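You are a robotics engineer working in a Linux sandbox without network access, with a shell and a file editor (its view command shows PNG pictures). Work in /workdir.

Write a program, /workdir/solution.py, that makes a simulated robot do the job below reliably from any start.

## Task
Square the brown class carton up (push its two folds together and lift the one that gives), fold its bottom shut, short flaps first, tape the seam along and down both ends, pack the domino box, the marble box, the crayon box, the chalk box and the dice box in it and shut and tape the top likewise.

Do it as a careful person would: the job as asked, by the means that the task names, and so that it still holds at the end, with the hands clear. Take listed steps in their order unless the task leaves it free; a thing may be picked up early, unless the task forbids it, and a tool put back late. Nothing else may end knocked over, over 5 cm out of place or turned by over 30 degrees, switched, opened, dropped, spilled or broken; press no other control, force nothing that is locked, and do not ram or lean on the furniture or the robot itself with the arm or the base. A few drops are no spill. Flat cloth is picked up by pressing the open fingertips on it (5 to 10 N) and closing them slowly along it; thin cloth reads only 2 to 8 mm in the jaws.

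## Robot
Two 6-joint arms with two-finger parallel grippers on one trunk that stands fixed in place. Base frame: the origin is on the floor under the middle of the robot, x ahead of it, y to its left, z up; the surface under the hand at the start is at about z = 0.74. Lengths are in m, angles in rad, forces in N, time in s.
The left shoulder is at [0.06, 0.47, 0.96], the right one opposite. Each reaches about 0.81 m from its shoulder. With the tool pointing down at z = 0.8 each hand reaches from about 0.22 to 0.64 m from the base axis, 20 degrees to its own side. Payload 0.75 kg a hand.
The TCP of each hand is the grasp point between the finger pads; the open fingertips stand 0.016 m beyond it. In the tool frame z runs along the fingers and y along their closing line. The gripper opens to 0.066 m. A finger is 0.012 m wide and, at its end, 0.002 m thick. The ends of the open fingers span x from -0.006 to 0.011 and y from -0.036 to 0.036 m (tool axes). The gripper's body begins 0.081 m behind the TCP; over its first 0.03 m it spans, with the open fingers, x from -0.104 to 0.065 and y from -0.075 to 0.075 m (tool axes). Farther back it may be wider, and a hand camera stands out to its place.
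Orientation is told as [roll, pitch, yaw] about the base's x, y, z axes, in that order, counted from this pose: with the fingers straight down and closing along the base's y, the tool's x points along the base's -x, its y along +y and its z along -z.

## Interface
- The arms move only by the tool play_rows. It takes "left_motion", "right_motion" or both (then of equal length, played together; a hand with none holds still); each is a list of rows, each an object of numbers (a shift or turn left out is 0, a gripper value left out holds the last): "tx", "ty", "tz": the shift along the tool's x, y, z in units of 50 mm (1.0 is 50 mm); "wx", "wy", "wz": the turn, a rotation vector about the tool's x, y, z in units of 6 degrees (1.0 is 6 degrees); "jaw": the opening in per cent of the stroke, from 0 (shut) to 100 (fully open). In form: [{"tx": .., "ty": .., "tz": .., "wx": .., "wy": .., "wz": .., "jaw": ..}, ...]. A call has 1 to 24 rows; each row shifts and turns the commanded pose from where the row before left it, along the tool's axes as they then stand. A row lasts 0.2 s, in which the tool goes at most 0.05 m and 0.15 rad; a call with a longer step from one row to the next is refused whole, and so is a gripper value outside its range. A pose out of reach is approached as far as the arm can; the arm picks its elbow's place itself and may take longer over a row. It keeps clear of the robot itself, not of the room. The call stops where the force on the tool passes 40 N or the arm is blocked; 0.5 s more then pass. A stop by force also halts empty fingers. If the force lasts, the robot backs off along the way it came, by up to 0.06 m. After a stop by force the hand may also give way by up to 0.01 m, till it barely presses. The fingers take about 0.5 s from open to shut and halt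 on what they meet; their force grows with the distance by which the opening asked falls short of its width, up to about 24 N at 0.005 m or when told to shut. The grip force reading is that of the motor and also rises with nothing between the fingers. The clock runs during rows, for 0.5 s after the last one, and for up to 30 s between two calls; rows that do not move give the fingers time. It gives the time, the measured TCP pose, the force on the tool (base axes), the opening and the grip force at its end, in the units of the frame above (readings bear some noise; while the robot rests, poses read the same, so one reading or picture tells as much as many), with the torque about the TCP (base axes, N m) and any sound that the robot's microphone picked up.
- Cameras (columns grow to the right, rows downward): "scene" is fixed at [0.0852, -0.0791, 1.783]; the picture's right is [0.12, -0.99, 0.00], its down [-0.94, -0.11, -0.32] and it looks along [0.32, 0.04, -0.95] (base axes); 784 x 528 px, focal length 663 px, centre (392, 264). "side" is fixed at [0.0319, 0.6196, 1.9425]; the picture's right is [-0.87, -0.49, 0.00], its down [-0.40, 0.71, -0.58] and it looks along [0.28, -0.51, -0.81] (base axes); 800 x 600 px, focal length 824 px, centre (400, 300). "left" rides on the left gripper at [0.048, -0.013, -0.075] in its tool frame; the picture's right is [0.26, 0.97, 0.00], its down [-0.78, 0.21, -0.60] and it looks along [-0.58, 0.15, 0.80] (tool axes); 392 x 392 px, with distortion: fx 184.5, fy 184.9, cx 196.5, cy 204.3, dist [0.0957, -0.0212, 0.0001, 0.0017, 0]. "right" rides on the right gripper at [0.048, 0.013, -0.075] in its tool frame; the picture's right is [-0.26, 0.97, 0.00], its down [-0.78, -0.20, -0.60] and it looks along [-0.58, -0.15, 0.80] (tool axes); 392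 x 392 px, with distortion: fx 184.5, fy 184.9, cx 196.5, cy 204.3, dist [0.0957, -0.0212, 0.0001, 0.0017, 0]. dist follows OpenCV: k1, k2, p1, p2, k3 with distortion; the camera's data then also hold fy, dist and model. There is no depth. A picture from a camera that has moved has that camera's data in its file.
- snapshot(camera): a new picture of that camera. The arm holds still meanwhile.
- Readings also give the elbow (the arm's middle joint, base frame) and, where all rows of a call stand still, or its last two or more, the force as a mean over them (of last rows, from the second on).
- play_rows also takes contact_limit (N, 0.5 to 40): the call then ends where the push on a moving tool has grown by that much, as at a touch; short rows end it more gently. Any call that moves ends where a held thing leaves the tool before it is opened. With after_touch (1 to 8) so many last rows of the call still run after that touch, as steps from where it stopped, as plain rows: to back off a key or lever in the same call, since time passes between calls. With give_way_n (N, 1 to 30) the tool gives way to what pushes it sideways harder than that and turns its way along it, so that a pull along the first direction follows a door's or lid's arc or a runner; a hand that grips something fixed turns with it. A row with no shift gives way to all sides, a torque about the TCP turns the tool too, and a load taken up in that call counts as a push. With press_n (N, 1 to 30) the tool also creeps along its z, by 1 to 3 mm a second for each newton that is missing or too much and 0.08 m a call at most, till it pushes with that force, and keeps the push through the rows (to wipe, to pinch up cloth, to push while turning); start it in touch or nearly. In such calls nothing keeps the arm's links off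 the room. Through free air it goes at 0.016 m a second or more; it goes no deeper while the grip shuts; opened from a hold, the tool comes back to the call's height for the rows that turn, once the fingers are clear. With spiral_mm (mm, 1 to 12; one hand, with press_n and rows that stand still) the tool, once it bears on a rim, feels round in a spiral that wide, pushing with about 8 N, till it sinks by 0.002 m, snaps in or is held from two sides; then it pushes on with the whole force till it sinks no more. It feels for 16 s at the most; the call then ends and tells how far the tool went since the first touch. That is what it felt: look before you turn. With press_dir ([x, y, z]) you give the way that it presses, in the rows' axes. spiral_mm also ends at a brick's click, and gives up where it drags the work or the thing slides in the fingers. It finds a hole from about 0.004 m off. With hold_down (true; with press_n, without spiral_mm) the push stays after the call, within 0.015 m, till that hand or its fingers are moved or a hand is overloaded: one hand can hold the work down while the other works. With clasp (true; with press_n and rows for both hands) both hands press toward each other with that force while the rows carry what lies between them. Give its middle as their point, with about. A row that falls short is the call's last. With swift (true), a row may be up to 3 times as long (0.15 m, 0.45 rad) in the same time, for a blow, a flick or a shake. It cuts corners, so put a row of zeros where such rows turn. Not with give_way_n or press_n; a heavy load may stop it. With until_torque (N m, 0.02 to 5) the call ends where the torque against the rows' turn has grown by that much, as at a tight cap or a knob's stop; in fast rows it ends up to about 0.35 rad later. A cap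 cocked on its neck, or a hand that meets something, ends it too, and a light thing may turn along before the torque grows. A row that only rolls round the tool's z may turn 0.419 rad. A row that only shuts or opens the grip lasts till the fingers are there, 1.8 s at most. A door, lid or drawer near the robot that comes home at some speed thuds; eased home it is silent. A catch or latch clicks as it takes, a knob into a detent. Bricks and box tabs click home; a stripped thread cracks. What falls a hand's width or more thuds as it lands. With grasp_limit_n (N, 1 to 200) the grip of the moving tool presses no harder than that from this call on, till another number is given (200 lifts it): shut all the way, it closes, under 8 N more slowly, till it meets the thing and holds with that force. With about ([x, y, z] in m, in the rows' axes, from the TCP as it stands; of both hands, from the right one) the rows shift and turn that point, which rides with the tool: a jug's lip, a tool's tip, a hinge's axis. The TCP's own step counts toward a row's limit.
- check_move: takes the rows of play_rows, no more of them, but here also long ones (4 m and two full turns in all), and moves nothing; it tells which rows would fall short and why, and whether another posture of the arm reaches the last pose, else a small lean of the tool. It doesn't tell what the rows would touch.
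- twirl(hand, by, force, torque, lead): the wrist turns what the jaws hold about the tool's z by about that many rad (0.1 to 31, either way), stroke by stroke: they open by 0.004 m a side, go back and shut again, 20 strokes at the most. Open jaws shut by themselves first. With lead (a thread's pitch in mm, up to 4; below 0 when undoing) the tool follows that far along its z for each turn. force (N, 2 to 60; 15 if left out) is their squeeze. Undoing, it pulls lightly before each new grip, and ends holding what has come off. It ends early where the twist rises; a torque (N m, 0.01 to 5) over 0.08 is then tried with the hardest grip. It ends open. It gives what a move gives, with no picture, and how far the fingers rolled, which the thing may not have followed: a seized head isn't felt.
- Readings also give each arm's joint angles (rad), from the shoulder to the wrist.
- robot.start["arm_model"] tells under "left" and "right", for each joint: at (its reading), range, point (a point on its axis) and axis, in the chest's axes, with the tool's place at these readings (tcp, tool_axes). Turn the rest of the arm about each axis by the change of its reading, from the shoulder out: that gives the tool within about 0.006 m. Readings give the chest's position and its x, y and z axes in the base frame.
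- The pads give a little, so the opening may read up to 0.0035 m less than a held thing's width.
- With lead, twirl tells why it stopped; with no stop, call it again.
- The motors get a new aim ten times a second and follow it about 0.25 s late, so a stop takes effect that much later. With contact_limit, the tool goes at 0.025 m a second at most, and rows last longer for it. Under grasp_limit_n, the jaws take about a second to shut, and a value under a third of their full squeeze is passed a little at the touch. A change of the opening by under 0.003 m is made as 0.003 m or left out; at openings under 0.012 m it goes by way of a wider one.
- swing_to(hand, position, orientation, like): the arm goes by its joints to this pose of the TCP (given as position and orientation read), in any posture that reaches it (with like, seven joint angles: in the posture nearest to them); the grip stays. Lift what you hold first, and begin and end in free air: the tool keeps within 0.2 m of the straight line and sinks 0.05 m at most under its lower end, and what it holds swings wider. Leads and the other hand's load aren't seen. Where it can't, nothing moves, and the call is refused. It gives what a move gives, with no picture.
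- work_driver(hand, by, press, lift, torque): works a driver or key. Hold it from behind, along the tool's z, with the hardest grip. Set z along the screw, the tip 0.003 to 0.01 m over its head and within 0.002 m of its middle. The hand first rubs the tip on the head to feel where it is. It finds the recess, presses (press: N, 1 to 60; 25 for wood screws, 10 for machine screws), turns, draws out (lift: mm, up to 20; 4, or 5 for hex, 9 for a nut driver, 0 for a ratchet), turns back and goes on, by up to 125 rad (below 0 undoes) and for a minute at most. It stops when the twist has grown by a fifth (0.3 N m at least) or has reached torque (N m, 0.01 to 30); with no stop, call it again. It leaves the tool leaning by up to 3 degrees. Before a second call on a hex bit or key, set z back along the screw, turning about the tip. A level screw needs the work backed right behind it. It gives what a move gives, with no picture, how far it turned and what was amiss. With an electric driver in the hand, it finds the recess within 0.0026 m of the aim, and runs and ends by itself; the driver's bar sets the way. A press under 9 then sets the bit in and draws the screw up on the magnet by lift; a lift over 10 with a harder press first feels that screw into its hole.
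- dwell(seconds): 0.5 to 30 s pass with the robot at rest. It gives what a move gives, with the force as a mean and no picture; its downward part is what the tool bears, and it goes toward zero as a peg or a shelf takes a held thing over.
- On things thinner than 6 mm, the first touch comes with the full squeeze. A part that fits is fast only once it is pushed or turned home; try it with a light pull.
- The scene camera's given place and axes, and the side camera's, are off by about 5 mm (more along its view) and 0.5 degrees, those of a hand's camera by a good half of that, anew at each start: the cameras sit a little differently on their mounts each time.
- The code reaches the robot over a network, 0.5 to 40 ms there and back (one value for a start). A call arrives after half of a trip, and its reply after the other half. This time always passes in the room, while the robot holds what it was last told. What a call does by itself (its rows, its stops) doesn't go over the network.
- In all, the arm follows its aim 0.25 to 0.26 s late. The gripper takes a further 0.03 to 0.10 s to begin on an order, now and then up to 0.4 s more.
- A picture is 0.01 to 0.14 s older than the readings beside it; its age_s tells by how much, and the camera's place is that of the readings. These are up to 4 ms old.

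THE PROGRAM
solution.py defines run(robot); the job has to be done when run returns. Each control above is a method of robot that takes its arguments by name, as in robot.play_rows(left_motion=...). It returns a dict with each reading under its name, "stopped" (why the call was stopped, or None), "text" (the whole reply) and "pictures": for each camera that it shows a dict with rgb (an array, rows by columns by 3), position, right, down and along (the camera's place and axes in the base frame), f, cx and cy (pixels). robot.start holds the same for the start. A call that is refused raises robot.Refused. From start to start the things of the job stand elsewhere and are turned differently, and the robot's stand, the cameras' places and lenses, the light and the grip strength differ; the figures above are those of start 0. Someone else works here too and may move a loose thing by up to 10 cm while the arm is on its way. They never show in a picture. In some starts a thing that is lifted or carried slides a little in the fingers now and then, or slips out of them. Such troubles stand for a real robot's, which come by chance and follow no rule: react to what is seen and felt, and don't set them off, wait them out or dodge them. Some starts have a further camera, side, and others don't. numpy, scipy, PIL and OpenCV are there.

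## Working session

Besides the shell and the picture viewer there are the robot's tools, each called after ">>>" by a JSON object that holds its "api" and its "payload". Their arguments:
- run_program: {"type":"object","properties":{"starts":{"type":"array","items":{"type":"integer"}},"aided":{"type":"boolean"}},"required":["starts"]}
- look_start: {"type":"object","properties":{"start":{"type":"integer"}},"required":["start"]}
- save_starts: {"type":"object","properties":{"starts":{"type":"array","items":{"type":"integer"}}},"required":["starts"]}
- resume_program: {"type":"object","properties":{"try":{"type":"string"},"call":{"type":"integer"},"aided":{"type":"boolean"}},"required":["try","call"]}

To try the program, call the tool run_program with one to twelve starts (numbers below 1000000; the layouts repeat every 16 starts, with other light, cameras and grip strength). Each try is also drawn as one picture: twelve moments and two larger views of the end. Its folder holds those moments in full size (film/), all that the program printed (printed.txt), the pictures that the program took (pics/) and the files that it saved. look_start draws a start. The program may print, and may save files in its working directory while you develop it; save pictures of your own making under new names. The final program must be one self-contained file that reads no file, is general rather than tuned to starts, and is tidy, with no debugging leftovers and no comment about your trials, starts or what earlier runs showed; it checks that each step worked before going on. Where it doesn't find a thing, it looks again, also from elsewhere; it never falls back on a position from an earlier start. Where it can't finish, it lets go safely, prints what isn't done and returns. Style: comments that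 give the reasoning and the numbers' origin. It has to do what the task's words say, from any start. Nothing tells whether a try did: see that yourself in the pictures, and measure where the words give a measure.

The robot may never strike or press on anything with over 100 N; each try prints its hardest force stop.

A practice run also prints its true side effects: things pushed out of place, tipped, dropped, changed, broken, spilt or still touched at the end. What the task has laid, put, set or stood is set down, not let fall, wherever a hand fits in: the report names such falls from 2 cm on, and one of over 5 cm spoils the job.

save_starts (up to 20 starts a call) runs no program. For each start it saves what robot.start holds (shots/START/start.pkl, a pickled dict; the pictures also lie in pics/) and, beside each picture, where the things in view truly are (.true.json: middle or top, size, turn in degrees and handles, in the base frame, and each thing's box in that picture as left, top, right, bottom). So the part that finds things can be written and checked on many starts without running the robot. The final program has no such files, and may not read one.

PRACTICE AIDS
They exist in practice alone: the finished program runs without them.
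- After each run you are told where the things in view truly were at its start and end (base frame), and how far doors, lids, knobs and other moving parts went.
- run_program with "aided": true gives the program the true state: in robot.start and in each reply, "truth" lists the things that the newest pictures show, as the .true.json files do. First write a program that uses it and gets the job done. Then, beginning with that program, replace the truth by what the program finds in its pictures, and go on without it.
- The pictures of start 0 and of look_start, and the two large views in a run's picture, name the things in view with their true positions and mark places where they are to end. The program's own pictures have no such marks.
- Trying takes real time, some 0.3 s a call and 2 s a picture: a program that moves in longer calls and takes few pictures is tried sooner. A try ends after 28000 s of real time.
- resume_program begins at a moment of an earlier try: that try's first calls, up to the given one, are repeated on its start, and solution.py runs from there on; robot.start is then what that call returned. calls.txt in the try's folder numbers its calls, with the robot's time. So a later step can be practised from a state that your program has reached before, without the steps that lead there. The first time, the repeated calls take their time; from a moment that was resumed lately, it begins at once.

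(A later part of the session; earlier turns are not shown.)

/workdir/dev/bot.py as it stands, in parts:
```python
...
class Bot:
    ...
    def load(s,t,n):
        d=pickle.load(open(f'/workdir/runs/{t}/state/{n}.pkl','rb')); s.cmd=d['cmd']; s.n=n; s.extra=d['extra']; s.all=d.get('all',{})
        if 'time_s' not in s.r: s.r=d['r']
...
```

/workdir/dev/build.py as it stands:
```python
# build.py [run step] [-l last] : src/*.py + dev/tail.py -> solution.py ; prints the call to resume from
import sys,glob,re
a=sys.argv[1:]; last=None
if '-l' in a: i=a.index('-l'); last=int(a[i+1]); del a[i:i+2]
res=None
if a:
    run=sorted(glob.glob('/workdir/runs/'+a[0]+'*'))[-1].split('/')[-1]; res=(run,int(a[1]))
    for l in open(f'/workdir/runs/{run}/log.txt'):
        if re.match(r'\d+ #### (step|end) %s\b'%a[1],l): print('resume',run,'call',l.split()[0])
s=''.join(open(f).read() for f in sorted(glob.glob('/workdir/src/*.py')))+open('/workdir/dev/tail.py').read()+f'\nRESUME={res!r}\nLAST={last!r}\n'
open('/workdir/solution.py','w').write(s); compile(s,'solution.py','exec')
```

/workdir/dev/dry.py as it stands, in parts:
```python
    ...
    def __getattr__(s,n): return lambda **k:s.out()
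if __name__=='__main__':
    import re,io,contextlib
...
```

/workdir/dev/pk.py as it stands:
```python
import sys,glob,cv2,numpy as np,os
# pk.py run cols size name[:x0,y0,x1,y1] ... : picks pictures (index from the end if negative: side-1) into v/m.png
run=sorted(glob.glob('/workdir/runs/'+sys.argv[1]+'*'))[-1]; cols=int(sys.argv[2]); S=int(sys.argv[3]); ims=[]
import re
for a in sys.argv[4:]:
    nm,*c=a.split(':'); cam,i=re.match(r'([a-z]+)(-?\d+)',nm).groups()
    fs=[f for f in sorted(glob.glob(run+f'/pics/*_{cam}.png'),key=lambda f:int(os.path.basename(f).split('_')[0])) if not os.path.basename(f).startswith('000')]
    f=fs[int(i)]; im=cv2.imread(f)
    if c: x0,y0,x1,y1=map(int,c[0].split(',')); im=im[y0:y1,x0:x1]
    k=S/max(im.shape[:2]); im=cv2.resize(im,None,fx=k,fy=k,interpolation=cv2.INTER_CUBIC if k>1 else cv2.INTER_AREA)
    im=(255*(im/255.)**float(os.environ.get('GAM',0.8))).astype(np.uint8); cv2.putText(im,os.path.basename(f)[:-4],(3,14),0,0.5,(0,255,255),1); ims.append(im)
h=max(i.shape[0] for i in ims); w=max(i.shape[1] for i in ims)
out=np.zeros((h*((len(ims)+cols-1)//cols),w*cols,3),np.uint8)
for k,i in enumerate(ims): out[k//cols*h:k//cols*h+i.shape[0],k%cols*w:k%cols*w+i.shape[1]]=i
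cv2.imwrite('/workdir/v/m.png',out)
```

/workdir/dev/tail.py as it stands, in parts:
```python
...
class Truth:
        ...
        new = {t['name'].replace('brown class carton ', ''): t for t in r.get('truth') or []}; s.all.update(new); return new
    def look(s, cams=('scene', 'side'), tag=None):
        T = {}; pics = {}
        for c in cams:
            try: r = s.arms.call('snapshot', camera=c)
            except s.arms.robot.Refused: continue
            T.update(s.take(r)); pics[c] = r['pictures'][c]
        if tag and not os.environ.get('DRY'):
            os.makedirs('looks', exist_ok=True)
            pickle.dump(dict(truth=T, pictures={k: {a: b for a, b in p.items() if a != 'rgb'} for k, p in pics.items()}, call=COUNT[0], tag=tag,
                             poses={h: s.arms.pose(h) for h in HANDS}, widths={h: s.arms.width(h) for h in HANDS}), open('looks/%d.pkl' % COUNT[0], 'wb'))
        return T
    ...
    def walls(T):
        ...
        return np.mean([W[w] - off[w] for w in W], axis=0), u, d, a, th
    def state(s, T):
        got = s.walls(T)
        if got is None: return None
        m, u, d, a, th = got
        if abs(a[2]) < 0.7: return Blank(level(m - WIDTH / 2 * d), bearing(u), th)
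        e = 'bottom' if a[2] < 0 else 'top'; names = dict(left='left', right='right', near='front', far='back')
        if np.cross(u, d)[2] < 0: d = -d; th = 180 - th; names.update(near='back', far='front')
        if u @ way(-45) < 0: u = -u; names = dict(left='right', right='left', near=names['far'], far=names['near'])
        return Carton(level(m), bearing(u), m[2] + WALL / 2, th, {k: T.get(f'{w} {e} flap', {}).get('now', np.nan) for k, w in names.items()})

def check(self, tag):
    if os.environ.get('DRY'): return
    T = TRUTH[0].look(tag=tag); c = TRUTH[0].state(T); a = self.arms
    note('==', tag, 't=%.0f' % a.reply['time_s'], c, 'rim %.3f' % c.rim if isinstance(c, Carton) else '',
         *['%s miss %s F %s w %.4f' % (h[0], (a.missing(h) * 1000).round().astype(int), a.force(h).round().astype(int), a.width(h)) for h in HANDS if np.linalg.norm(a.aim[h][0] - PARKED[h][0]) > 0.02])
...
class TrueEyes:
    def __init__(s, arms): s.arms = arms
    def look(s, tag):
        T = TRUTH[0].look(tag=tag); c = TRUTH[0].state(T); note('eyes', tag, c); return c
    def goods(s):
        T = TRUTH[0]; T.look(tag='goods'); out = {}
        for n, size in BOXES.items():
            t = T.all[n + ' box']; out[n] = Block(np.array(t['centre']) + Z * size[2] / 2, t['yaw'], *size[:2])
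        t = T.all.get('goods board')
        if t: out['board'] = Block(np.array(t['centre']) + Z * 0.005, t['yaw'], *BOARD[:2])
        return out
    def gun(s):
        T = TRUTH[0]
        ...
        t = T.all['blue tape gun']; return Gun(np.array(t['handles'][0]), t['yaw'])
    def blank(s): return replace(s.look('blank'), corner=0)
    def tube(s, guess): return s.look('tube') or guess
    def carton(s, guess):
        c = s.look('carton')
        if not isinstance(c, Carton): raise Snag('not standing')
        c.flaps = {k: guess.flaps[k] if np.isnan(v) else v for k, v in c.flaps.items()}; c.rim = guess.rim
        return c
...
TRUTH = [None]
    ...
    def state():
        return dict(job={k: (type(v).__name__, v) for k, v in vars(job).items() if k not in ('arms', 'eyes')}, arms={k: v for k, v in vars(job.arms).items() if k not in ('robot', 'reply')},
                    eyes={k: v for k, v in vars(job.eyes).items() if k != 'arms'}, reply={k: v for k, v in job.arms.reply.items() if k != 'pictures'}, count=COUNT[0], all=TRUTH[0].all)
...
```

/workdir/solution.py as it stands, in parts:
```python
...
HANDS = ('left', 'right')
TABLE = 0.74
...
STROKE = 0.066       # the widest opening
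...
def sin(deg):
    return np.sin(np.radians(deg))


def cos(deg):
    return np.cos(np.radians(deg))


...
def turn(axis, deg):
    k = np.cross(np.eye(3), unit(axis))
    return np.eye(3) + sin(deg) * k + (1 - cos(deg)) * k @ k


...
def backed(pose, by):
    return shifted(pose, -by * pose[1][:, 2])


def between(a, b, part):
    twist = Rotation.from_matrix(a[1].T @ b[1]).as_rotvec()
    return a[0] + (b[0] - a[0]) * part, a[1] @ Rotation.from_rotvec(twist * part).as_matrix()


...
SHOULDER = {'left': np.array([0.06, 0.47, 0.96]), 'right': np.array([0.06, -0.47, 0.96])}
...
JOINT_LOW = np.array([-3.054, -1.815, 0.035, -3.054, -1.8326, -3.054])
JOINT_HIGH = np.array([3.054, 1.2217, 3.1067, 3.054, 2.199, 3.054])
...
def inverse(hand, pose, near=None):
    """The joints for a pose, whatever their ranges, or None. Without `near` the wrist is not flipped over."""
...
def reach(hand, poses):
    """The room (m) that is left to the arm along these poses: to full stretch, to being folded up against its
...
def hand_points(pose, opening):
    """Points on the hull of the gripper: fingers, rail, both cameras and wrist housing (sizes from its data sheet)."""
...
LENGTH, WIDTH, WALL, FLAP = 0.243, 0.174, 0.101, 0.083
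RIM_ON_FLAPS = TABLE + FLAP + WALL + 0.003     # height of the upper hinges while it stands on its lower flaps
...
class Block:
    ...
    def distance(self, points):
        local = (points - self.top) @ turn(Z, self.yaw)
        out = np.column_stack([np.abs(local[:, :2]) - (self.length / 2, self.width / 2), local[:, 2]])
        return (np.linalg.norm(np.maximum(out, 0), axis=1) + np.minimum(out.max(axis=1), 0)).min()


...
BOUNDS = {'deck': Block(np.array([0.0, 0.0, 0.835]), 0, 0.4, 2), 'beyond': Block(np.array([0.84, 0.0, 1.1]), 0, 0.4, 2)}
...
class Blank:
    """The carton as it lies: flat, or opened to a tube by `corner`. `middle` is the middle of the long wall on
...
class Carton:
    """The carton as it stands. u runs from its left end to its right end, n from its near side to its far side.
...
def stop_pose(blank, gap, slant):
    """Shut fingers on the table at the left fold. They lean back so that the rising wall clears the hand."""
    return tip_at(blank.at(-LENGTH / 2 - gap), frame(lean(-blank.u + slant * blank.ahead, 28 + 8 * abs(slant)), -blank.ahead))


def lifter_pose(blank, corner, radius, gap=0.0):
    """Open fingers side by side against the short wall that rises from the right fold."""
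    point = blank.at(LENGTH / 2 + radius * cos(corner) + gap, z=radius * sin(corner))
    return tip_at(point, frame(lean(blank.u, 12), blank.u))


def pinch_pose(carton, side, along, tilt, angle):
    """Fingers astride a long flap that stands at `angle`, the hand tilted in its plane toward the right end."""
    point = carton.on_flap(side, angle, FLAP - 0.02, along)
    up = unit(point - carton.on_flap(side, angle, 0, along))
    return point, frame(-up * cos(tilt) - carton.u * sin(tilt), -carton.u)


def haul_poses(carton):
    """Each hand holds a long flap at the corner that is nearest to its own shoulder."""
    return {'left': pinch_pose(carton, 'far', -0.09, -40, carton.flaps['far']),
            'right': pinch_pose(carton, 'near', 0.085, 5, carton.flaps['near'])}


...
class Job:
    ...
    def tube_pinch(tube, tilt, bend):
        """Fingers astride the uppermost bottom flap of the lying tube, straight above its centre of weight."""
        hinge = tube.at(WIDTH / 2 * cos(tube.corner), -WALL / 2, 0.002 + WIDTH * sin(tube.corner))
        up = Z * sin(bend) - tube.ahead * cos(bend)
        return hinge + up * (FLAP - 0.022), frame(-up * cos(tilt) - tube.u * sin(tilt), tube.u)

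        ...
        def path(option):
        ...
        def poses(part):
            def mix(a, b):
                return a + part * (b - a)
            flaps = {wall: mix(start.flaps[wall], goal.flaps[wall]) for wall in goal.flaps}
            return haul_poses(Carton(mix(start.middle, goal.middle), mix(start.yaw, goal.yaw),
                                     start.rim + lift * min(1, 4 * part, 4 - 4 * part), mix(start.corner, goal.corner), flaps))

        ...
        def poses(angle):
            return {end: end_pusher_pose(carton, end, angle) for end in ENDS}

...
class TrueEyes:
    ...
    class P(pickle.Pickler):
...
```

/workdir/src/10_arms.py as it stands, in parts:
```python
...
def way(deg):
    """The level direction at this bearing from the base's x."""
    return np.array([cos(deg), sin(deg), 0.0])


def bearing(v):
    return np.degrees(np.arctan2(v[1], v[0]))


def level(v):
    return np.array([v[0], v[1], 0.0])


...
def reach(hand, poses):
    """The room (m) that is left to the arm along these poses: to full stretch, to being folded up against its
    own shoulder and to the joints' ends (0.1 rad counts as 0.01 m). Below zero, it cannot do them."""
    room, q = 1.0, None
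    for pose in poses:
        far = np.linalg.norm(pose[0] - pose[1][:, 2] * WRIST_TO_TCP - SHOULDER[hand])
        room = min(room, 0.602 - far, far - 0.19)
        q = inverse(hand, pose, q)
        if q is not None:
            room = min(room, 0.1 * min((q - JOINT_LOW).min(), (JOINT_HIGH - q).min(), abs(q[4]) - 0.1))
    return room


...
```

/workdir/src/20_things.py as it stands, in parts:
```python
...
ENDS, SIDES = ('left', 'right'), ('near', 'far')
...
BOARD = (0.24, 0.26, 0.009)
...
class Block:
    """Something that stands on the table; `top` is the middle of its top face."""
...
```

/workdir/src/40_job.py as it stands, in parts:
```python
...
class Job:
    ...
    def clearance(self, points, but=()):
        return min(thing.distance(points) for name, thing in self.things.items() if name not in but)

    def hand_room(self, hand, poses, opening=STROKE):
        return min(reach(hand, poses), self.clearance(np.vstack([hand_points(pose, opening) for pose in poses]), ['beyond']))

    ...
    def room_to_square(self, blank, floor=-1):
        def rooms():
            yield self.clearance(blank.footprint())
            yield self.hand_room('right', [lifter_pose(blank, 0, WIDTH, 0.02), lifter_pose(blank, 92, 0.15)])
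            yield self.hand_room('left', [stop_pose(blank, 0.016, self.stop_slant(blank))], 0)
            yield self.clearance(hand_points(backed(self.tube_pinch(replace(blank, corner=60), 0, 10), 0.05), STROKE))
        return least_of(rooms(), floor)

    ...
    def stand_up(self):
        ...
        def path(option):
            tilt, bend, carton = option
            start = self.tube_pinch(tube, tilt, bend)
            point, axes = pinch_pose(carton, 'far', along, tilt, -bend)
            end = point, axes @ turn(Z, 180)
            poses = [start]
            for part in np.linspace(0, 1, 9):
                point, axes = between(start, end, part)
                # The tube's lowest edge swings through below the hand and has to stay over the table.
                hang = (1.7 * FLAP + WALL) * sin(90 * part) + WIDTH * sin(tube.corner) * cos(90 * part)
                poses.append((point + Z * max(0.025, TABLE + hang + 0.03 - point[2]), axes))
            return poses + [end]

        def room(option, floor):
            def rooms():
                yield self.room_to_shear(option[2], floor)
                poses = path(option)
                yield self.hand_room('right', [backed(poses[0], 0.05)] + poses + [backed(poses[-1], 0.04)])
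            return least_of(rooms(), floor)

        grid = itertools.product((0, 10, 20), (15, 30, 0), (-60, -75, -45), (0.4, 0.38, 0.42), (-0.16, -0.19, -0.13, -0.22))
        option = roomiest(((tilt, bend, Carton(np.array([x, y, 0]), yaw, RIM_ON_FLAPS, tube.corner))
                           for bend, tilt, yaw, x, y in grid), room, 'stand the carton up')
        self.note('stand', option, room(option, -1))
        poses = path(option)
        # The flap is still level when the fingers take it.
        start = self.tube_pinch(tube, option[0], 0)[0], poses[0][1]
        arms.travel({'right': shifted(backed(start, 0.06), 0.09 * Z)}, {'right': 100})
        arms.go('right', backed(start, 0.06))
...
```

```bash
cd /workdir; cat > dev/t5.py <<'E'
import os,tempfile,json; os.chdir(tempfile.mkdtemp()); exec(open('/workdir/solution.py').read())
def terms(hand,poses):
    q=None; T=[]
    for pose in poses:
        far=np.linalg.norm(pose[0]-pose[1][:,2]*0.2-SHOULDER[hand]); q=inverse(hand,pose,q)
        T.append([0.602-far,far-0.19,*( [0.1*min((q-JOINT_LOW).min(),(JOINT_HIGH-q).min()),0.1*(abs(q[4])-0.1)] if q is not None else [-1,-1]),BOUNDS['deck'].distance(hand_points(pose,STROKE))])
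    T=np.array(T); return T.min(0),T.argmin(0)
if __name__=='__main__':
  for b in (Blank(np.array([.47,-.09,0]),-95),Blank(np.array([.455,-.19,0]),-85),Blank(np.array([.42,-.15,0]),-90)):
    print(terms('left',[stop_pose(b,.016,0)]),terms('right',[lifter_pose(b,0,WIDTH,.02),lifter_pose(b,92,.15)]))
    tube=replace(b,corner=60); along=-WIDTH/2*cos(60); res=[]
    for flip,tilt,bend,b1,t1,yaw,x,y in itertools.product((1,-1),(-30,-15,0,15,30,45),(10,25,40),(0,),(0,),(-45,-60,-75,-90),(.37,.39),(-.13,-.16,-.19)):
        c=Carton(np.array([x,y,0]),yaw,RIM_ON_FLAPS,60); p,R=Job.tube_pinch(tube,tilt,bend); start=p,(R if flip>0 else R@turn(Z,180))
        p,R=pinch_pose(c,'far',along,tilt,-bend); end=p,(R@turn(Z,180) if flip>0 else R); poses=[backed(start,.05),start]
        for part in np.linspace(0,1,9):
            p,R=between(start,end,part); hang=(FLAP*1.7+WALL)*sin(90*part)+WIDTH*sin(60)*cos(90*part); poses.append((p+Z*max(.025,TABLE+hang+.03-p[2]),R))
        t,i=terms('right',poses+[end,backed(end,.04)]); sh=min(reach(h,[backed(haul_poses(c)[h],.05)]+[haul_poses(s)[h] for s in (c,replace(c,corner=135))]) for h in HANDS)
        res.append((min(t.min(),sh),flip,tilt,bend,yaw,x,y,t,i,round(sh,3)))
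    res.sort(key=lambda r:-r[0])
    for r in res[:4]: print('  ',*r[1:])
E
python3 dev/t5.py
```

```text
(array([0.063, 0.349, 0.026, 0.075, 0.222]), array([0, 0, 0, 0, 0])) (array([0.128, 0.189, 0.071, 0.054, 0.164]), array([1, 0, 0, 0, 0]))
   1 30 10 -75 0.37 -0.13 [0.027 0.062 0.052 0.025 0.019] [12  0 12  4  0] 0.039
   1 30 10 -60 0.37 -0.19 [0.021 0.062 0.034 0.019 0.019] [12  0 12  4  0] 0.021
   1 30 10 -75 0.37 -0.16 [0.039 0.062 0.054 0.024 0.019] [12  0 12  4  0] 0.017
   1 15 10 -75 0.37 -0.16 [0.013 0.118 0.034 0.06  0.02 ] [12  0 12  4  0] 0.017
(array([0.037, 0.375, 0.016, 0.068, 0.175]), array([0, 0, 0, 0, 0])) (array([0.153, 0.244, 0.059, 0.074, 0.207]), array([1, 0, 0, 0, 0]))
   1 -30 10 -45 0.37 -0.19 [0.006 0.141 0.019 0.123 0.017] [12  2 12  5  0] 0.033
   -1 45 40 -90 0.37 -0.13 [0.022 0.015 0.039 0.049 0.106] [12  0 12  3  1] -0.0
   1 -15 10 -45 0.37 -0.19 [-0.001  0.085  0.011  0.094  0.018] [12  0 12  5  0] 0.033
   1 0 10 -60 0.37 -0.19 [-0.003  0.021  0.006  0.062  0.018] [12  0 12  4  0] 0.021
(array([0.077, 0.335, 0.031, 0.059, 0.158]), array([0, 0, 0, 0, 0])) (array([0.184, 0.172, 0.074, 0.056, 0.145]), array([1, 0, 0, 0, 0]))
   1 15 10 -75 0.37 -0.16 [0.013 0.023 0.034 0.052 0.012] [12  0 12  5  1] 0.017
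   1 15 10 -60 0.37 -0.19 [0.008 0.023 0.023 0.048 0.012] [12  0 12  4  1] 0.021
   1 -30 10 -45 0.37 -0.19 [0.006 0.195 0.019 0.137 0.012] [12  2 12  5  0] 0.033
   1 15 10 -90 0.37 -0.13 [0.024 0.023 0.048 0.056 0.012] [12  0 12  5  1] -0.0
```

```bash
cd /workdir; python3 - <<'E'
import re
s=open('src/10_arms.py').read()
s=s.replace("(0.1 rad counts as 0.01 m)","(0.1 rad counts as 0.02 m)").replace("room = min(room, 0.1 * min((q - JOINT_LOW).min(), (JOINT_HIGH - q).min(), abs(q[4]) - 0.1))","room = min(room, 0.2 * min((q - JOINT_LOW).min(), (JOINT_HIGH - q).min(), abs(q[4]) - 0.25))")
open('src/10_arms.py','w').write(s)
s=open('src/40_job.py').read()
s=s.replace("point, axes = pinch_pose(carton, 'far', along, tilt, -bend)","point, axes = pinch_pose(carton, 'far', along, tilt, 0)")
s=s.replace("grid = itertools.product((0, 10, 20), (15, 30, 0), (-60, -75, -45), (0.4, 0.38, 0.42), (-0.16, -0.19, -0.13, -0.22))","grid = itertools.product((15, 25), (10, 20, 0, -15), (-60, -70, -50), (0.39, 0.37), (-0.16, -0.18, -0.14, -0.2))")
s=s.replace("""            yield self.clearance(hand_points(backed(self.tube_pinch(replace(blank, corner=60), 0, 10), 0.05), STROKE))
""","""            yield self.hand_room('right', [backed(self.tube_pinch(replace(blank, corner=60), 0, 15), 0.05)])
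""")
open('src/40_job.py','w').write(s)
E
python3 dev/build.py; W=260 python3 dev/dry2.py
```

```text
0 2s slide B(0.387,-0.092 y-76.0 c0) B(0.440,-0.120 y-105.0 c0) 0.015 0.025 | stand (10 15 C(0.370,-0.160 y-70.0 c60)) 0.028 | bench C(0.390,-0.150 y-35.0 c90) 0.035
1 1s slide B(0.469,-0.177 y-106.0 c0) B(0.440,-0.180 y-105.0 c0) 0.007 0.030 | stand (10 15 C(0.370,-0.160 y-70.0 c60)) 0.028 | bench C(0.390,-0.150 y-35.0 c90) 0.035
2 3s slide B(0.398,-0.167 y-92.0 c0) B(0.380,-0.140 y-80.0 c0) 0.012 0.024 | stand (0 15 C(0.370,-0.160 y-60.0 c60)) 0.022 | bench C(0.390,-0.150 y-35.0 c90) 0.035
3 1s slide B(0.429,-0.060 y-119.0 c0) B(0.440,-0.020 y-105.0 c0) -0.031 0.029 | stand (10 15 C(0.370,-0.160 y-70.0 c60)) 0.028 | bench C(0.390,-0.150 y-35.0 c90) 0.035
4 3s slide B(0.433,-0.125 y-82.0 c0) B(0.410,-0.090 y-100.0 c0) -0.015 0.022 | stand (10 25 C(0.370,-0.160 y-70.0 c60)) 0.028 | bench C(0.390,-0.150 y-35.0 c90) 0.035
5 2s slide B(0.368,-0.253 y-68.0 c0) B(0.395,-0.210 y-90.0 c0) -0.143 0.027 | stand (0 25 C(0.370,-0.160 y-70.0 c60)) 0.027 | bench C(0.390,-0.150 y-35.0 c90) 0.035
6 0s stand (10 15 C(0.370,-0.160 y-70.0 c60)) 0.028 | bench C(0.390,-0.150 y-35.0 c90) 0.035
7 2s slide B(0.358,-0.093 y-81.0 c0) B(0.455,-0.040 y-105.0 c0) 0.007 0.021 | stand (10 15 C(0.370,-0.160 y-70.0 c60)) 0.028 | bench C(0.390,-0.150 y-35.0 c90) 0.035
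8 2s slide B(0.438,-0.160 y-100.0 c0) B(0.410,-0.110 y-100.0 c0) -0.008 0.024 | stand (10 25 C(0.370,-0.160 y-70.0 c60)) 0.028 | bench C(0.390,-0.150 y-35.0 c90) 0.035
9 2s slide B(0.410,-0.146 y-70.0 c0) B(0.380,-0.150 y-95.0 c0) -0.022 0.018 | stand (10 25 C(0.370,-0.160 y-70.0 c60)) 0.028 | bench C(0.390,-0.150 y-35.0 c90) 0.035
10 3s slide B(0.470,-0.203 y-63.0 c0) B(0.455,-0.200 y-100.0 c0) -0.083 0.018 | stand (20 25 C(0.390,-0.180 y-50.0 c60)) 0.023 | bench C(0.390,-0.150 y-35.0 c90) 0.035
11 2s slide B(0.430,-0.120 y-102.0 c0) B(0.380,-0.100 y-90.0 c0) 0.006 0.015 | stand (10 25 C(0.370,-0.160 y-70.0 c60)) 0.028 | bench C(0.390,-0.150 y-35.0 c90) 0.035
12 3s slide B(0.396,-0.161 y-101.0 c0) B(0.440,-0.170 y-95.0 c0) 0.005 0.015 | stand (10 15 C(0.390,-0.200 y-50.0 c60)) 0.010 | bench C(0.370,-0.180 y-35.0 c90) 0.019
13 1s slide B(0.411,-0.038 y-62.0 c0) B(0.395,-0.050 y-75.0 c0) -0.028 0.025 | stand (10 25 C(0.370,-0.160 y-70.0 c60)) 0.028 | bench C(0.390,-0.150 y-35.0 c90) 0.035
14 2s slide B(0.387,-0.141 y-107.0 c0) B(0.410,-0.130 y-95.0 c0) -0.028 0.015 | stand (10 15 C(0.390,-0.180 y-50.0 c60)) 0.018 | bench C(0.390,-0.150 y-35.0 c90) 0.027
15 2s slide B(0.442,-0.091 y-98.0 c0) B(0.410,-0.070 y-100.0 c0) 0.003 0.019 | stand (10 25 C(0.370,-0.160 y-70.0 c60)) 0.028 | bench C(0.390,-0.150 y-35.0 c90) 0.035
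```

>>> {"api": "run_program", "payload": {"starts": [12,3], "aided": true}}

```text
start 12: the program ran to its end; ended at 7 s after 10 calls; force stops 0; side effects: none; picture: runs/055_start12/film.png
truly, at the start (base frame, m): domino box middle [0.512, 0.089, 0.767], turned 15.0 degrees; brown class carton inside top [0.352, -0.153, 0.828], turned -101.0 degrees; marble box middle [0.389, 0.036, 0.768], turned 8.0 degrees; crayon box middle [0.355, 0.203, 0.763], turned 10.0 degrees; chalk box middle [0.492, 0.187, 0.762], turned 17.0 degrees; dice box middle [0.375, 0.119, 0.765], turned 14.0 degrees; brown class carton left wall middle [0.402, -0.128, 0.749], turned to 2.0 degrees (shut 90.0, open 0.0); brown class carton left bottom flap middle [0.314, -0.11, 0.749], turned to 0.0 degrees (shut 90.0, open 0.0); brown class carton front bottom flap middle [0.304, -0.144, 0.742], turned to 0.0 degrees (shut 90.0, open 0.0); brown class carton left top flap middle [0.491, -0.145, 0.749], turned to 0.0 degrees (shut 90.0, open 0.0); brown class carton back wall middle [0.363, -0.329, 0.752], turned to 178.0 degrees (shut 90.0, open 0.0); brown class carton front top flap middle [0.488, -0.18, 0.742], turned to 0.0 degrees (shut 90.0, open 0.0); brown class carton back bottom flap middle [0.27, -0.31, 0.752], turned to 0.0 degrees (shut 90.0, open 0.0); brown class carton back top flap middle [0.455, -0.347, 0.752], turned to 0.0 degrees (shut 90.0, open 0.0); brown class carton right wall middle [0.356, -0.363, 0.745], turned to 2.0 degrees (shut 90.0, open 0.0); brown class carton right bottom flap middle [0.267, -0.346, 0.745], turned to -0.0 degrees (shut 90.0, open 0.0)
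truly, at the end (base frame, m): domino box middle [0.512, 0.089, 0.767], turned 15.0 degrees; brown class carton inside top [0.352, -0.153, 0.828], turned -101.0 degrees; marble box middle [0.389, 0.036, 0.768], turned 8.0 degrees; crayon box middle [0.355, 0.203, 0.763], turned 10.0 degrees; chalk box middle [0.492, 0.187, 0.762], turned 17.0 degrees; dice box middle [0.375, 0.119, 0.765], turned 14.0 degrees
truly, parts that move: brown class carton left wall turns from 90 (shut) to 0 (open) degrees: 2 at the start, 2 to 2 on the way, 2 at the end; brown class carton left bottom flap turns from 90 (shut) to 0 (open) degrees: 0 at the start, 0 to 0 on the way, 0 at the end; brown class carton front bottom flap turns from 90 (shut) to 0 (open) degrees: 0 at the start, 0 to 0 on the way, 0 at the end; brown class carton left top flap turns from 90 (shut) to 0 (open) degrees: 0 at the start, 0 to 0 on the way, 0 at the end; brown class carton back wall turns from 90 (shut) to 0 (open) degrees: 178 at the start, 178 to 178 on the way, 178 at the end; brown class carton front top flap turns from 90 (shut) to 0 (open) degrees: 0 at the start, 0 to 0 on the way, 0 at the end; brown class carton back bottom flap turns from 90 (shut) to 0 (open) degrees: 0 at the start, 0 to 0 on the way, 0 at the end; brown class carton back top flap turns from 90 (shut) to 0 (open) degrees: 0 at the start, 0 to 0 on the way, 0 at the end
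failed 1 TypeError('replace() should be called on dataclass instances')

start 3: the program ran to its end; ended at 9 s after 10 calls; force stops 0; side effects: none; picture: runs/055_start3/film.png
truly, at the start (base frame, m): brown class carton middle [0.429, -0.06, 0.742], turned -119.0 degrees; domino box middle [0.53, 0.341, 0.767], turned 161.0 degrees; brown class carton inside top [0.39, -0.038, 0.828], turned -119.0 degrees; marble box middle [0.662, 0.316, 0.768], turned 154.0 degrees; crayon box middle [0.597, 0.159, 0.763], turned 156.0 degrees; chalk box middle [0.493, 0.248, 0.762], turned 163.0 degrees; dice box middle [0.627, 0.239, 0.765], turned 160.0 degrees; brown class carton back bottom flap middle [0.263, -0.162, 0.752], turned to 0.0 degrees (shut 90.0, open 0.0); brown class carton front bottom flap middle [0.347, -0.014, 0.742], turned to 0.0 degrees (shut 90.0, open 0.0); brown class carton left bottom flap middle [0.367, 0.014, 0.749], turned to 0.0 degrees (shut 90.0, open 0.0); brown class carton back wall middle [0.345, -0.208, 0.752], turned to 178.0 degrees (shut 90.0, open 0.0); brown class carton left wall middle [0.446, -0.03, 0.749], turned to 2.0 degrees (shut 90.0, open 0.0); brown class carton back top flap middle [0.427, -0.254, 0.752], turned to 0.0 degrees (shut 90.0, open 0.0); brown class carton front top flap middle [0.51, -0.106, 0.742], turned to 0.0 degrees (shut 90.0, open 0.0); brown class carton left top flap middle [0.524, -0.074, 0.749], turned to 0.0 degrees (shut 90.0, open 0.0)
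truly, at the end (base frame, m): brown class carton middle [0.429, -0.06, 0.742], turned -119.0 degrees; domino box middle [0.53, 0.341, 0.767], turned 161.0 degrees; brown class carton inside top [0.39, -0.038, 0.828], turned -119.0 degrees; marble box middle [0.662, 0.316, 0.768], turned 154.0 degrees; crayon box middle [0.597, 0.159, 0.763], turned 156.0 degrees; chalk box middle [0.493, 0.248, 0.762], turned 163.0 degrees; dice box middle [0.627, 0.239, 0.765], turned 160.0 degrees
truly, parts that move: brown class carton back bottom flap turns from 90 (shut) to 0 (open) degrees: 0 at the start, 0 to 0 on the way, 0 at the end; brown class carton front bottom flap turns from 90 (shut) to 0 (open) degrees: 0 at the start, 0 to 0 on the way, 0 at the end; brown class carton left bottom flap turns from 90 (shut) to 0 (open) degrees: 0 at the start, 0 to 0 on the way, 0 at the end; brown class carton back wall turns from 90 (shut) to 0 (open) degrees: 178 at the start, 178 to 178 on the way, 178 at the end; brown class carton left wall turns from 90 (shut) to 0 (open) degrees: 2 at the start, 2 to 2 on the way, 2 at the end; brown class carton back top flap turns from 90 (shut) to 0 (open) degrees: 0 at the start, 0 to 0 on the way, 0 at the end; brown class carton front top flap turns from 90 (shut) to 0 (open) degrees: 0 at the start, 0 to 0 on the way, 0 at the end; brown class carton left top flap turns from 90 (shut) to 0 (open) degrees: 0 at the start, 0 to 0 on the way, 0 at the end
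failed 1 TypeError('replace() should be called on dataclass instances')
```

```bash
cd /workdir; for r in runs/055*; do echo $r; cut -c1-190 $r/log.txt; done
```

```text
runs/055_start12
0 #### step 0 survey t=0
6 #### step 1 make_room t=7
8 eyes blank None
8 FAILED TypeError('replace() should be called on dataclass instances') replace:1644 < blank:941 < make_room:604 < run:966
10 == failed t=7 None 
runs/055_start3
0 #### step 0 survey t=0
6 #### step 1 make_room t=8
8 eyes blank None
8 FAILED TypeError('replace() should be called on dataclass instances') replace:1644 < blank:941 < make_room:604 < run:966
10 == failed t=8 None 
```

```bash
cd /workdir; python3 - <<'E'
import pickle,glob
for f in sorted(glob.glob('runs/055_start3/looks/*.pkl')):
    d=pickle.load(open(f,'rb')); print(f,d['tag'],list(d['pictures']),list(d['truth']))
for s in (9,12):
    out,T=pickle.load(open(f'runs/054_start{s}/looks.pkl','rb')); print(list(T))
E
cat runs/055_start3/calls.txt | cut -c1-100; python3 dev/pk.py 055_start3 2 600 scene-1 side-1
```

```text
runs/055_start3/looks/10.pkl failed ['scene', 'side'] ['brown class carton', 'domino box', 'inside', 'marble box', 'crayon box', 'chalk box', 'dice box']
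runs/055_start3/looks/3.pkl goods ['scene', 'side'] ['brown class carton', 'domino box', 'inside', 'marble box', 'crayon box', 'chalk box', 'dice box']
runs/055_start3/looks/5.pkl gun ['right'] ['brown class carton', 'domino box', 'inside', 'marble box', 'crayon box', 'chalk box', 'dice box', 'blue tape gun', 'right top flap', 'back top flap', 'right wall', 'back wall']
runs/055_start3/looks/8.pkl blank ['scene', 'side'] ['brown class carton', 'domino box', 'inside', 'marble box', 'crayon box', 'chalk box', 'dice box']
['brown class carton', 'domino box', 'brown class carton inside', 'marble box', 'crayon box', 'chalk box', 'dice box', 'brown class carton left bottom flap', 'goods board', 'brown class carton front bottom flap', 'brown class carton left wall', 'brown class carton back bottom flap', 'brown class carton back wall', 'brown class carton left top flap', 'brown class carton front top flap', 'brown class carton back top flap', 'blue tape gun']
['domino box', 'brown class carton inside', 'marble box', 'crayon box', 'chalk box', 'dice box', 'brown class carton left wall', 'brown class carton left bottom flap', 'brown class carton front bottom flap', 'brown class carton left top flap', 'brown class carton back wall', 'brown class carton front top flap', 'brown class carton back bottom flap', 'brown class carton back top flap', 'brown class carton right wall', 'brown class carton right bottom flap', 'blue tape gun', 'brown class carton right top flap', 'goods board']
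1 4.9 s play_rows
2 4.9 s snapshot
3 4.9 s snapshot
4 6.7 s play_rows
5 6.7 s snapshot
6 8.4 s play_rows
7 8.4 s snapshot
8 8.5 s snapshot
9 8.5 s snapshot
10 8.5 s snapshot
```

View /workdir/v/m.png

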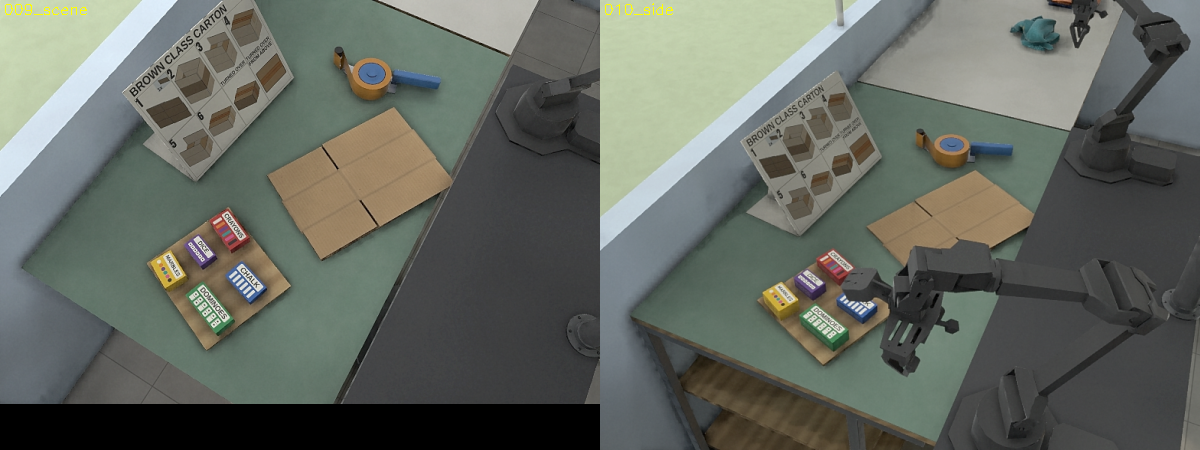

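```bash
cd /workdir; python3 - <<'E'
s=open('dev/tail.py').read()
s=s.replace("def look(s, cams=('scene', 'side'), tag=None):","def look(s, cams=('scene', 'side', 'right', 'left'), tag=None):")
s=s.replace("""        for c in cams:
            try: r""","""        for c in cams:
            if c != cams[0] and len(cams) > 1 and (tag in ('blank', 'goods') or sum('flap' in k for k in T) >= 5 and any('wall' in k for k in T)): break
            try: r""")
s=s.replace("""    def state(s, T):
        got = s.walls(T)
        if got is None: return None
""","""    def state(s, T, guess=None):
        got = s.walls(T)
        if got is None:
            t, i = T.get('brown class carton'), T.get('inside')
            if not t and not i: return None
            u = way((t or i)['yaw']); th = getattr(guess, 'corner', 90.0)
            if (t['tilt'] < 45) if t else isinstance(guess, Blank):
                return Blank(level(t['centre'] if t else np.array(i['top']) + 0.0445 * np.cross(Z, u)), bearing(u), th)
            if not t or guess is None: return None
            if u @ way(-45) < 0: u = -u
            d = turn(Z, th) @ u; m = min((level(t['centre']) + k * WIDTH / 2 * d for k in (1, -1)), key=lambda m: np.linalg.norm(m - guess.middle))
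            return Carton(m, bearing(u), t['centre'][2] + WALL / 2, th + 0.001, dict.fromkeys(ENDS + SIDES, np.nan))
""")
s=s.replace("T = TRUTH[0].look(tag=tag); c = TRUTH[0].state(T); a = self.arms","T = TRUTH[0].look(tag=tag); c = TRUTH[0].state(T, self.carton or self.blank); a = self.arms")
s=s.replace("""    def look(s, tag):
        T = TRUTH[0].look(tag=tag); c = TRUTH[0].state(T);""","""    def look(s, tag, guess):
        T = TRUTH[0].look(tag=tag); c = TRUTH[0].state(T, guess);""")
s=s.replace("s.look('blank')","s.look('blank', Blank(X, 0))").replace("s.look('tube')","s.look('tube', guess)").replace("s.look('carton')","s.look('carton', guess)")
s=s.replace("""        if t: out['board'] = Block(np.array(t['centre']) + Z * 0.005, t['yaw'], *BOARD[:2])
""","""        if t: out['board'] = Block(np.array(t['centre']) + Z * 0.005, t['yaw'], *BOARD[:2])
        else: out['board'] = Block(level(np.mean([b.top for b in out.values()], 0)) + Z * 0.749, out['domino'].yaw + 90, *BOARD[:2])
""")
open('dev/tail.py','w').write(s)
E
python3 dev/build.py
```

```text
(no output)
```

>>> {"api": "run_program", "payload": {"starts": [12], "aided": true}}

```text
start 12: the program ran to its end; ended at 85 s after 52 calls; force stops 0; side effects: none; picture: runs/056_start12/film.png
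truly, at the start (base frame, m): domino box middle [0.512, 0.089, 0.767], turned 15.0 degrees; brown class carton inside top [0.352, -0.153, 0.828], turned -101.0 degrees; marble box middle [0.389, 0.036, 0.768], turned 8.0 degrees; crayon box middle [0.355, 0.203, 0.763], turned 10.0 degrees; chalk box middle [0.492, 0.187, 0.762], turned 17.0 degrees; dice box middle [0.375, 0.119, 0.765], turned 14.0 degrees; brown class carton left wall middle [0.402, -0.128, 0.749], turned to 2.0 degrees (shut 90.0, open 0.0); brown class carton left bottom flap middle [0.314, -0.11, 0.749], turned to 0.0 degrees (shut 90.0, open 0.0); brown class carton front bottom flap middle [0.304, -0.144, 0.742], turned to 0.0 degrees (shut 90.0, open 0.0); brown class carton left top flap middle [0.491, -0.145, 0.749], turned to 0.0 degrees (shut 90.0, open 0.0); brown class carton back wall middle [0.363, -0.329, 0.752], turned to 178.0 degrees (shut 90.0, open 0.0); brown class carton front top flap middle [0.488, -0.18, 0.742], turned to 0.0 degrees (shut 90.0, open 0.0); brown class carton back bottom flap middle [0.27, -0.31, 0.752], turned to 0.0 degrees (shut 90.0, open 0.0); brown class carton back top flap middle [0.455, -0.347, 0.752], turned to 0.0 degrees (shut 90.0, open 0.0); brown class carton right wall middle [0.356, -0.363, 0.745], turned to 2.0 degrees (shut 90.0, open 0.0); brown class carton right bottom flap middle [0.267, -0.346, 0.745], turned to -0.0 degrees (shut 90.0, open 0.0)
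truly, at the end (base frame, m): brown class carton middle [0.442, -0.165, 0.742], turned -96.0 degrees; domino box middle [0.51, 0.094, 0.767], turned 13.0 degrees; brown class carton inside top [0.398, -0.16, 0.828], turned -96.0 degrees; marble box middle [0.389, 0.036, 0.768], turned 8.0 degrees; crayon box middle [0.356, 0.203, 0.763], turned 10.0 degrees; chalk box middle [0.492, 0.187, 0.762], turned 17.0 degrees; dice box middle [0.376, 0.119, 0.765], turned 14.0 degrees; brown class carton front bottom flap middle [0.349, -0.156, 0.742], turned to 0.1 degrees (shut 90.0, open 0.0); brown class carton left bottom flap middle [0.356, -0.121, 0.749], turned to 0.0 degrees (shut 90.0, open 0.0); brown class carton back bottom flap middle [0.332, -0.325, 0.752], turned to 0.0 degrees (shut 90.0, open 0.0); brown class carton left wall middle [0.446, -0.13, 0.749], turned to 2.0 degrees (shut 90.0, open 0.0); brown class carton right bottom flap middle [0.332, -0.36, 0.745], turned to 0.0 degrees (shut 90.0, open 0.0); brown class carton back wall middle [0.425, -0.334, 0.752], turned to 178.0 degrees (shut 90.0, open 0.0); brown class carton right wall middle [0.422, -0.369, 0.745], turned to 2.0 degrees (shut 90.0, open 0.0); brown class carton front top flap middle [0.536, -0.174, 0.742], turned to 0.0 degrees (shut 90.0, open 0.0); brown class carton left top flap middle [0.535, -0.139, 0.749], turned to 0.0 degrees (shut 90.0, open 0.0)
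truly, parts that move: brown class carton left wall turns from 90 (shut) to 0 (open) degrees: 2 at the start, 2 to 2 on the way, 2 at the end; brown class carton left bottom flap turns from 90 (shut) to 0 (open) degrees: 0 at the start, 0 to 0 on the way, 0 at the end; brown class carton front bottom flap turns from 90 (shut) to 0 (open) degrees: 0 at the start, 0 to 0.1 on the way, 0.1 at the end; brown class carton left top flap turns from 90 (shut) to 0 (open) degrees: 0 at the start, 0 to 0 on the way, 0 at the end; brown class carton back wall turns from 90 (shut) to 0 (open) degrees: 178 at the start, 178 to 178 on the way, 178 at the end; brown class carton front top flap turns from 90 (shut) to 0 (open) degrees: 0 at the start, 0 to 0 on the way, 0 at the end; brown class carton back bottom flap turns from 90 (shut) to 0 (open) degrees: 0 at the start, 0 to 0 on the way, 0 at the end; brown class carton back top flap turns from 90 (shut) to 0 (open) degrees: 0 at the start, 0 to 0 on the way, 0 at the end
failed 3 Snag('the right hand has no flap in its fingers')
```

```bash
cd /workdir; for r in runs/056*; do echo $r; cut -c1-190 $r/log.txt; done
```

```text
runs/056_start12
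0 #### step 0 survey t=0
5 #### step 1 make_room t=7
6 eyes blank B(0.396,-0.161 y-101.0 c0)
6 slide B(0.396,-0.161 y-101.0 c0) B(0.440,-0.170 y-95.0 c0) 0.005 0.015
17 eyes blank B(0.439,-0.171 y-95.0 c0)
17 #### step 2 square t=25
25 push 3.401 -0.006 -4.771
26 push 5.667 -0.012 -3.610
27 push 9.700 -0.018 -3.238
28 push 11.880 -0.024 -2.948
30 == lift t=44 B(0.443,-0.162 y-95.7 c2)  l miss [-3  3 -2] F [-3  3 10] w 0.0000 r miss [ 3 -2  6] F [-1  1 -2] w 0.0661
35 == up t=61 B(0.443,-0.163 y-95.7 c2)  l miss [-4  4 -2] F [-1  0 11] w 0.0000 r miss [-2  0 -9] F [-1 -1  0] w 0.0661
44 eyes tube B(0.442,-0.165 y-96.0 c60)
44 #### step 3 stand_up t=74
44 stand (10 15 C(0.390,-0.200 y-50.0 c60 L0 R0 N0 F0)) 0.010
51 FAILED Snag('the right hand has no flap in its fingers') pinch:582 < stand_up:718 < run:977
52 == failed t=85 B(0.443,-0.163 y-95.7 c2)  r miss [ 0 -1  1] F [-1  0  2] w 0.0000
```

```bash
cd /workdir; ls runs/056_start12/pics | tr '\n' ' '; python3 dev/pk.py 056 2 600 scene3:200,100,700,450 scene4:200,100,700,450; grep -n "" runs/056_start12/calls.txt | sed -n 18,30p | cut -c1-60 | tr '\n' ';'
```

```text
000_left.json 000_left.png 000_right.json 000_right.png 000_scene.json 000_scene.png 000_side.json 000_side.png 002_scene.json 002_scene.png 004_right.json 004_right.png 006_scene.json 006_scene.png 020_scene.json 020_scene.png 036_scene.json 036_scene.png 043_scene.json 043_scene.png 051_scene.json 051_scene.png 052_side.json 052_side.png 053_right.json 053_right.png 054_left.json 054_left.png 064_scene.json 064_scene.png 18:18 30.5 s play_rows;19:19 31.7 s play_rows;20:20 32.8 s play_rows;21:21 33.7 s play_rows;22:22 34.4 s play_rows;23:23 35.8 s play_rows;24:24 36.7 s play_rows;25:25 37.6 s play_rows;26:26 38.5 s play_rows;27:27 39.5 s play_rows;28:28 40.5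 s play_rows;29:29 44.2 s play_rows;30:30 44.2 s snapshot;
```

View /workdir/v/m.png

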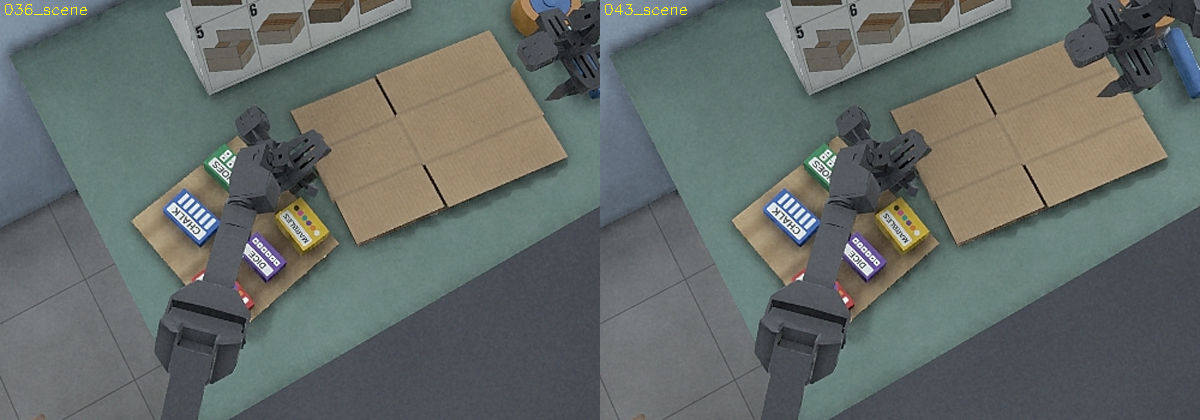

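```bash
cd /workdir; cat > dev/lk.py <<'E'
import pickle,glob,os,sys,tempfile
def looks(run):
    run=sorted(glob.glob('/workdir/runs/'+run+'*'))[-1]
    return [pickle.load(open(f,'rb')) for f in sorted(glob.glob(run+'/looks/*.pkl'),key=lambda f:int(os.path.basename(f)[:-4]))]
def sol():
    os.chdir(tempfile.mkdtemp()); G={'__name__':'sol'}; exec(compile(open('/workdir/solution.py').read(),'solution.py','exec'),G); return G
E
python3 - <<'E'
import sys; sys.path.insert(0,'/workdir/dev'); from lk import *; globals().update(sol())
for d in looks('056'):
    t=d['truth']['domino box']; b=Block(np.array(t['centre'])+Z*.018,t['yaw'],.115,.05); P=hand_points(d['poses']['left'],d['widths']['left'])
    k=np.argmin([b.distance(p[None]) for p in P]); print(d['call'],d['tag'],t['centre'],t['yaw'],round(b.distance(P),3),k,P[k],d['poses']['left'][1][:,2],d['poses']['right'][0])
E
```

```text
2 goods [0.512, 0.089, 0.767] 15.0 0.577 17 [0.218 0.519 1.104] [ 0.005  0.009 -1.   ] [ 0.222 -0.622  1.116]
4 gun [0.512, 0.089, 0.767] 15.0 0.577 17 [0.217 0.519 1.104] [ 0.004  0.007 -1.   ] [ 0.359 -0.559  1.004]
6 blank [0.512, 0.089, 0.767] 15.0 0.577 17 [0.217 0.519 1.104] [ 0.002  0.007 -1.   ] [ 0.221 -0.622  1.112]
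17 blank [0.512, 0.089, 0.767] 15.0 0.576 17 [0.216 0.518 1.103] [ 0.     0.005 -1.   ] [ 0.221 -0.623  1.114]
30 lift [0.514, 0.087, 0.767] 16.0 0.02 5 [0.486 0.054 0.805] [-0.036 -0.481 -0.876] [ 0.411 -0.451  0.804]
35 up [0.515, 0.087, 0.767] 16.0 0.02 5 [0.486 0.053 0.805] [-0.031 -0.484 -0.875] [ 0.428 -0.319  0.915]
44 tube [0.51, 0.094, 0.767] 13.0 0.568 17 [0.218 0.517 1.102] [ 0.009  0.005 -1.   ] [ 0.223 -0.622  1.115]
52 failed [0.51, 0.094, 0.767] 13.0 0.568 17 [0.216 0.517 1.101] [ 0.004  0.007 -1.   ] [ 0.327 -0.196  0.891]
```

```bash
cd /workdir; python3 - <<'E'
import sys; sys.path.insert(0,'/workdir/dev'); from lk import *; import cam; globals().update(sol())
d=looks('056')[4]; c=cam.load('/workdir/runs/056_start12/pics/036_scene.png'); im=c.rgb[:,:,::-1].copy(); k=6
p=c.px(d['poses']['left'][0]-0.08*d['poses']['left'][1][:,2]); x0,y0=int(p[0]-60),int(p[1]-50); im=cv2.resize(im[y0:y0+100,x0:x0+120],None,fx=k,fy=k,interpolation=cv2.INTER_CUBIC); im=(255*(im/255.)**0.6).astype(np.uint8)
for i,q in enumerate(c.px(hand_points(d['poses']['left'],0))): q=((q-(x0,y0)+.5)*k).astype(int); cv2.circle(im,tuple(q),3,(0,0,255),-1); cv2.putText(im,str(i%17),tuple(q+3),0,.4,(0,255,255))
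im2=cv2.imread('/workdir/runs/056_start12/pics/052_side.png'); c=cam.load('/workdir/runs/056_start12/pics/052_side.png'); d=looks('056')[-1]; k=4
p=c.px(d['poses']['right'][0]-0.08*d['poses']['right'][1][:,2]); x0,y0=int(p[0]-75),int(p[1]-75); im2=cv2.resize(im2[y0:y0+150,x0:x0+150],None,fx=k,fy=k,interpolation=cv2.INTER_CUBIC); im2=(255*(im2/255.)**0.6).astype(np.uint8)
for i,q in enumerate(c.px(hand_points(d['poses']['right'],0))): q=((q-(x0,y0)+.5)*k).astype(int); cv2.circle(im2,tuple(q),3,(0,0,255),-1); cv2.putText(im2,str(i%17),tuple(q+3),0,.4,(0,255,255))
cv2.imwrite('/workdir/v/m.png',np.hstack([im,im2]))
E
```

```text
(no output)
```

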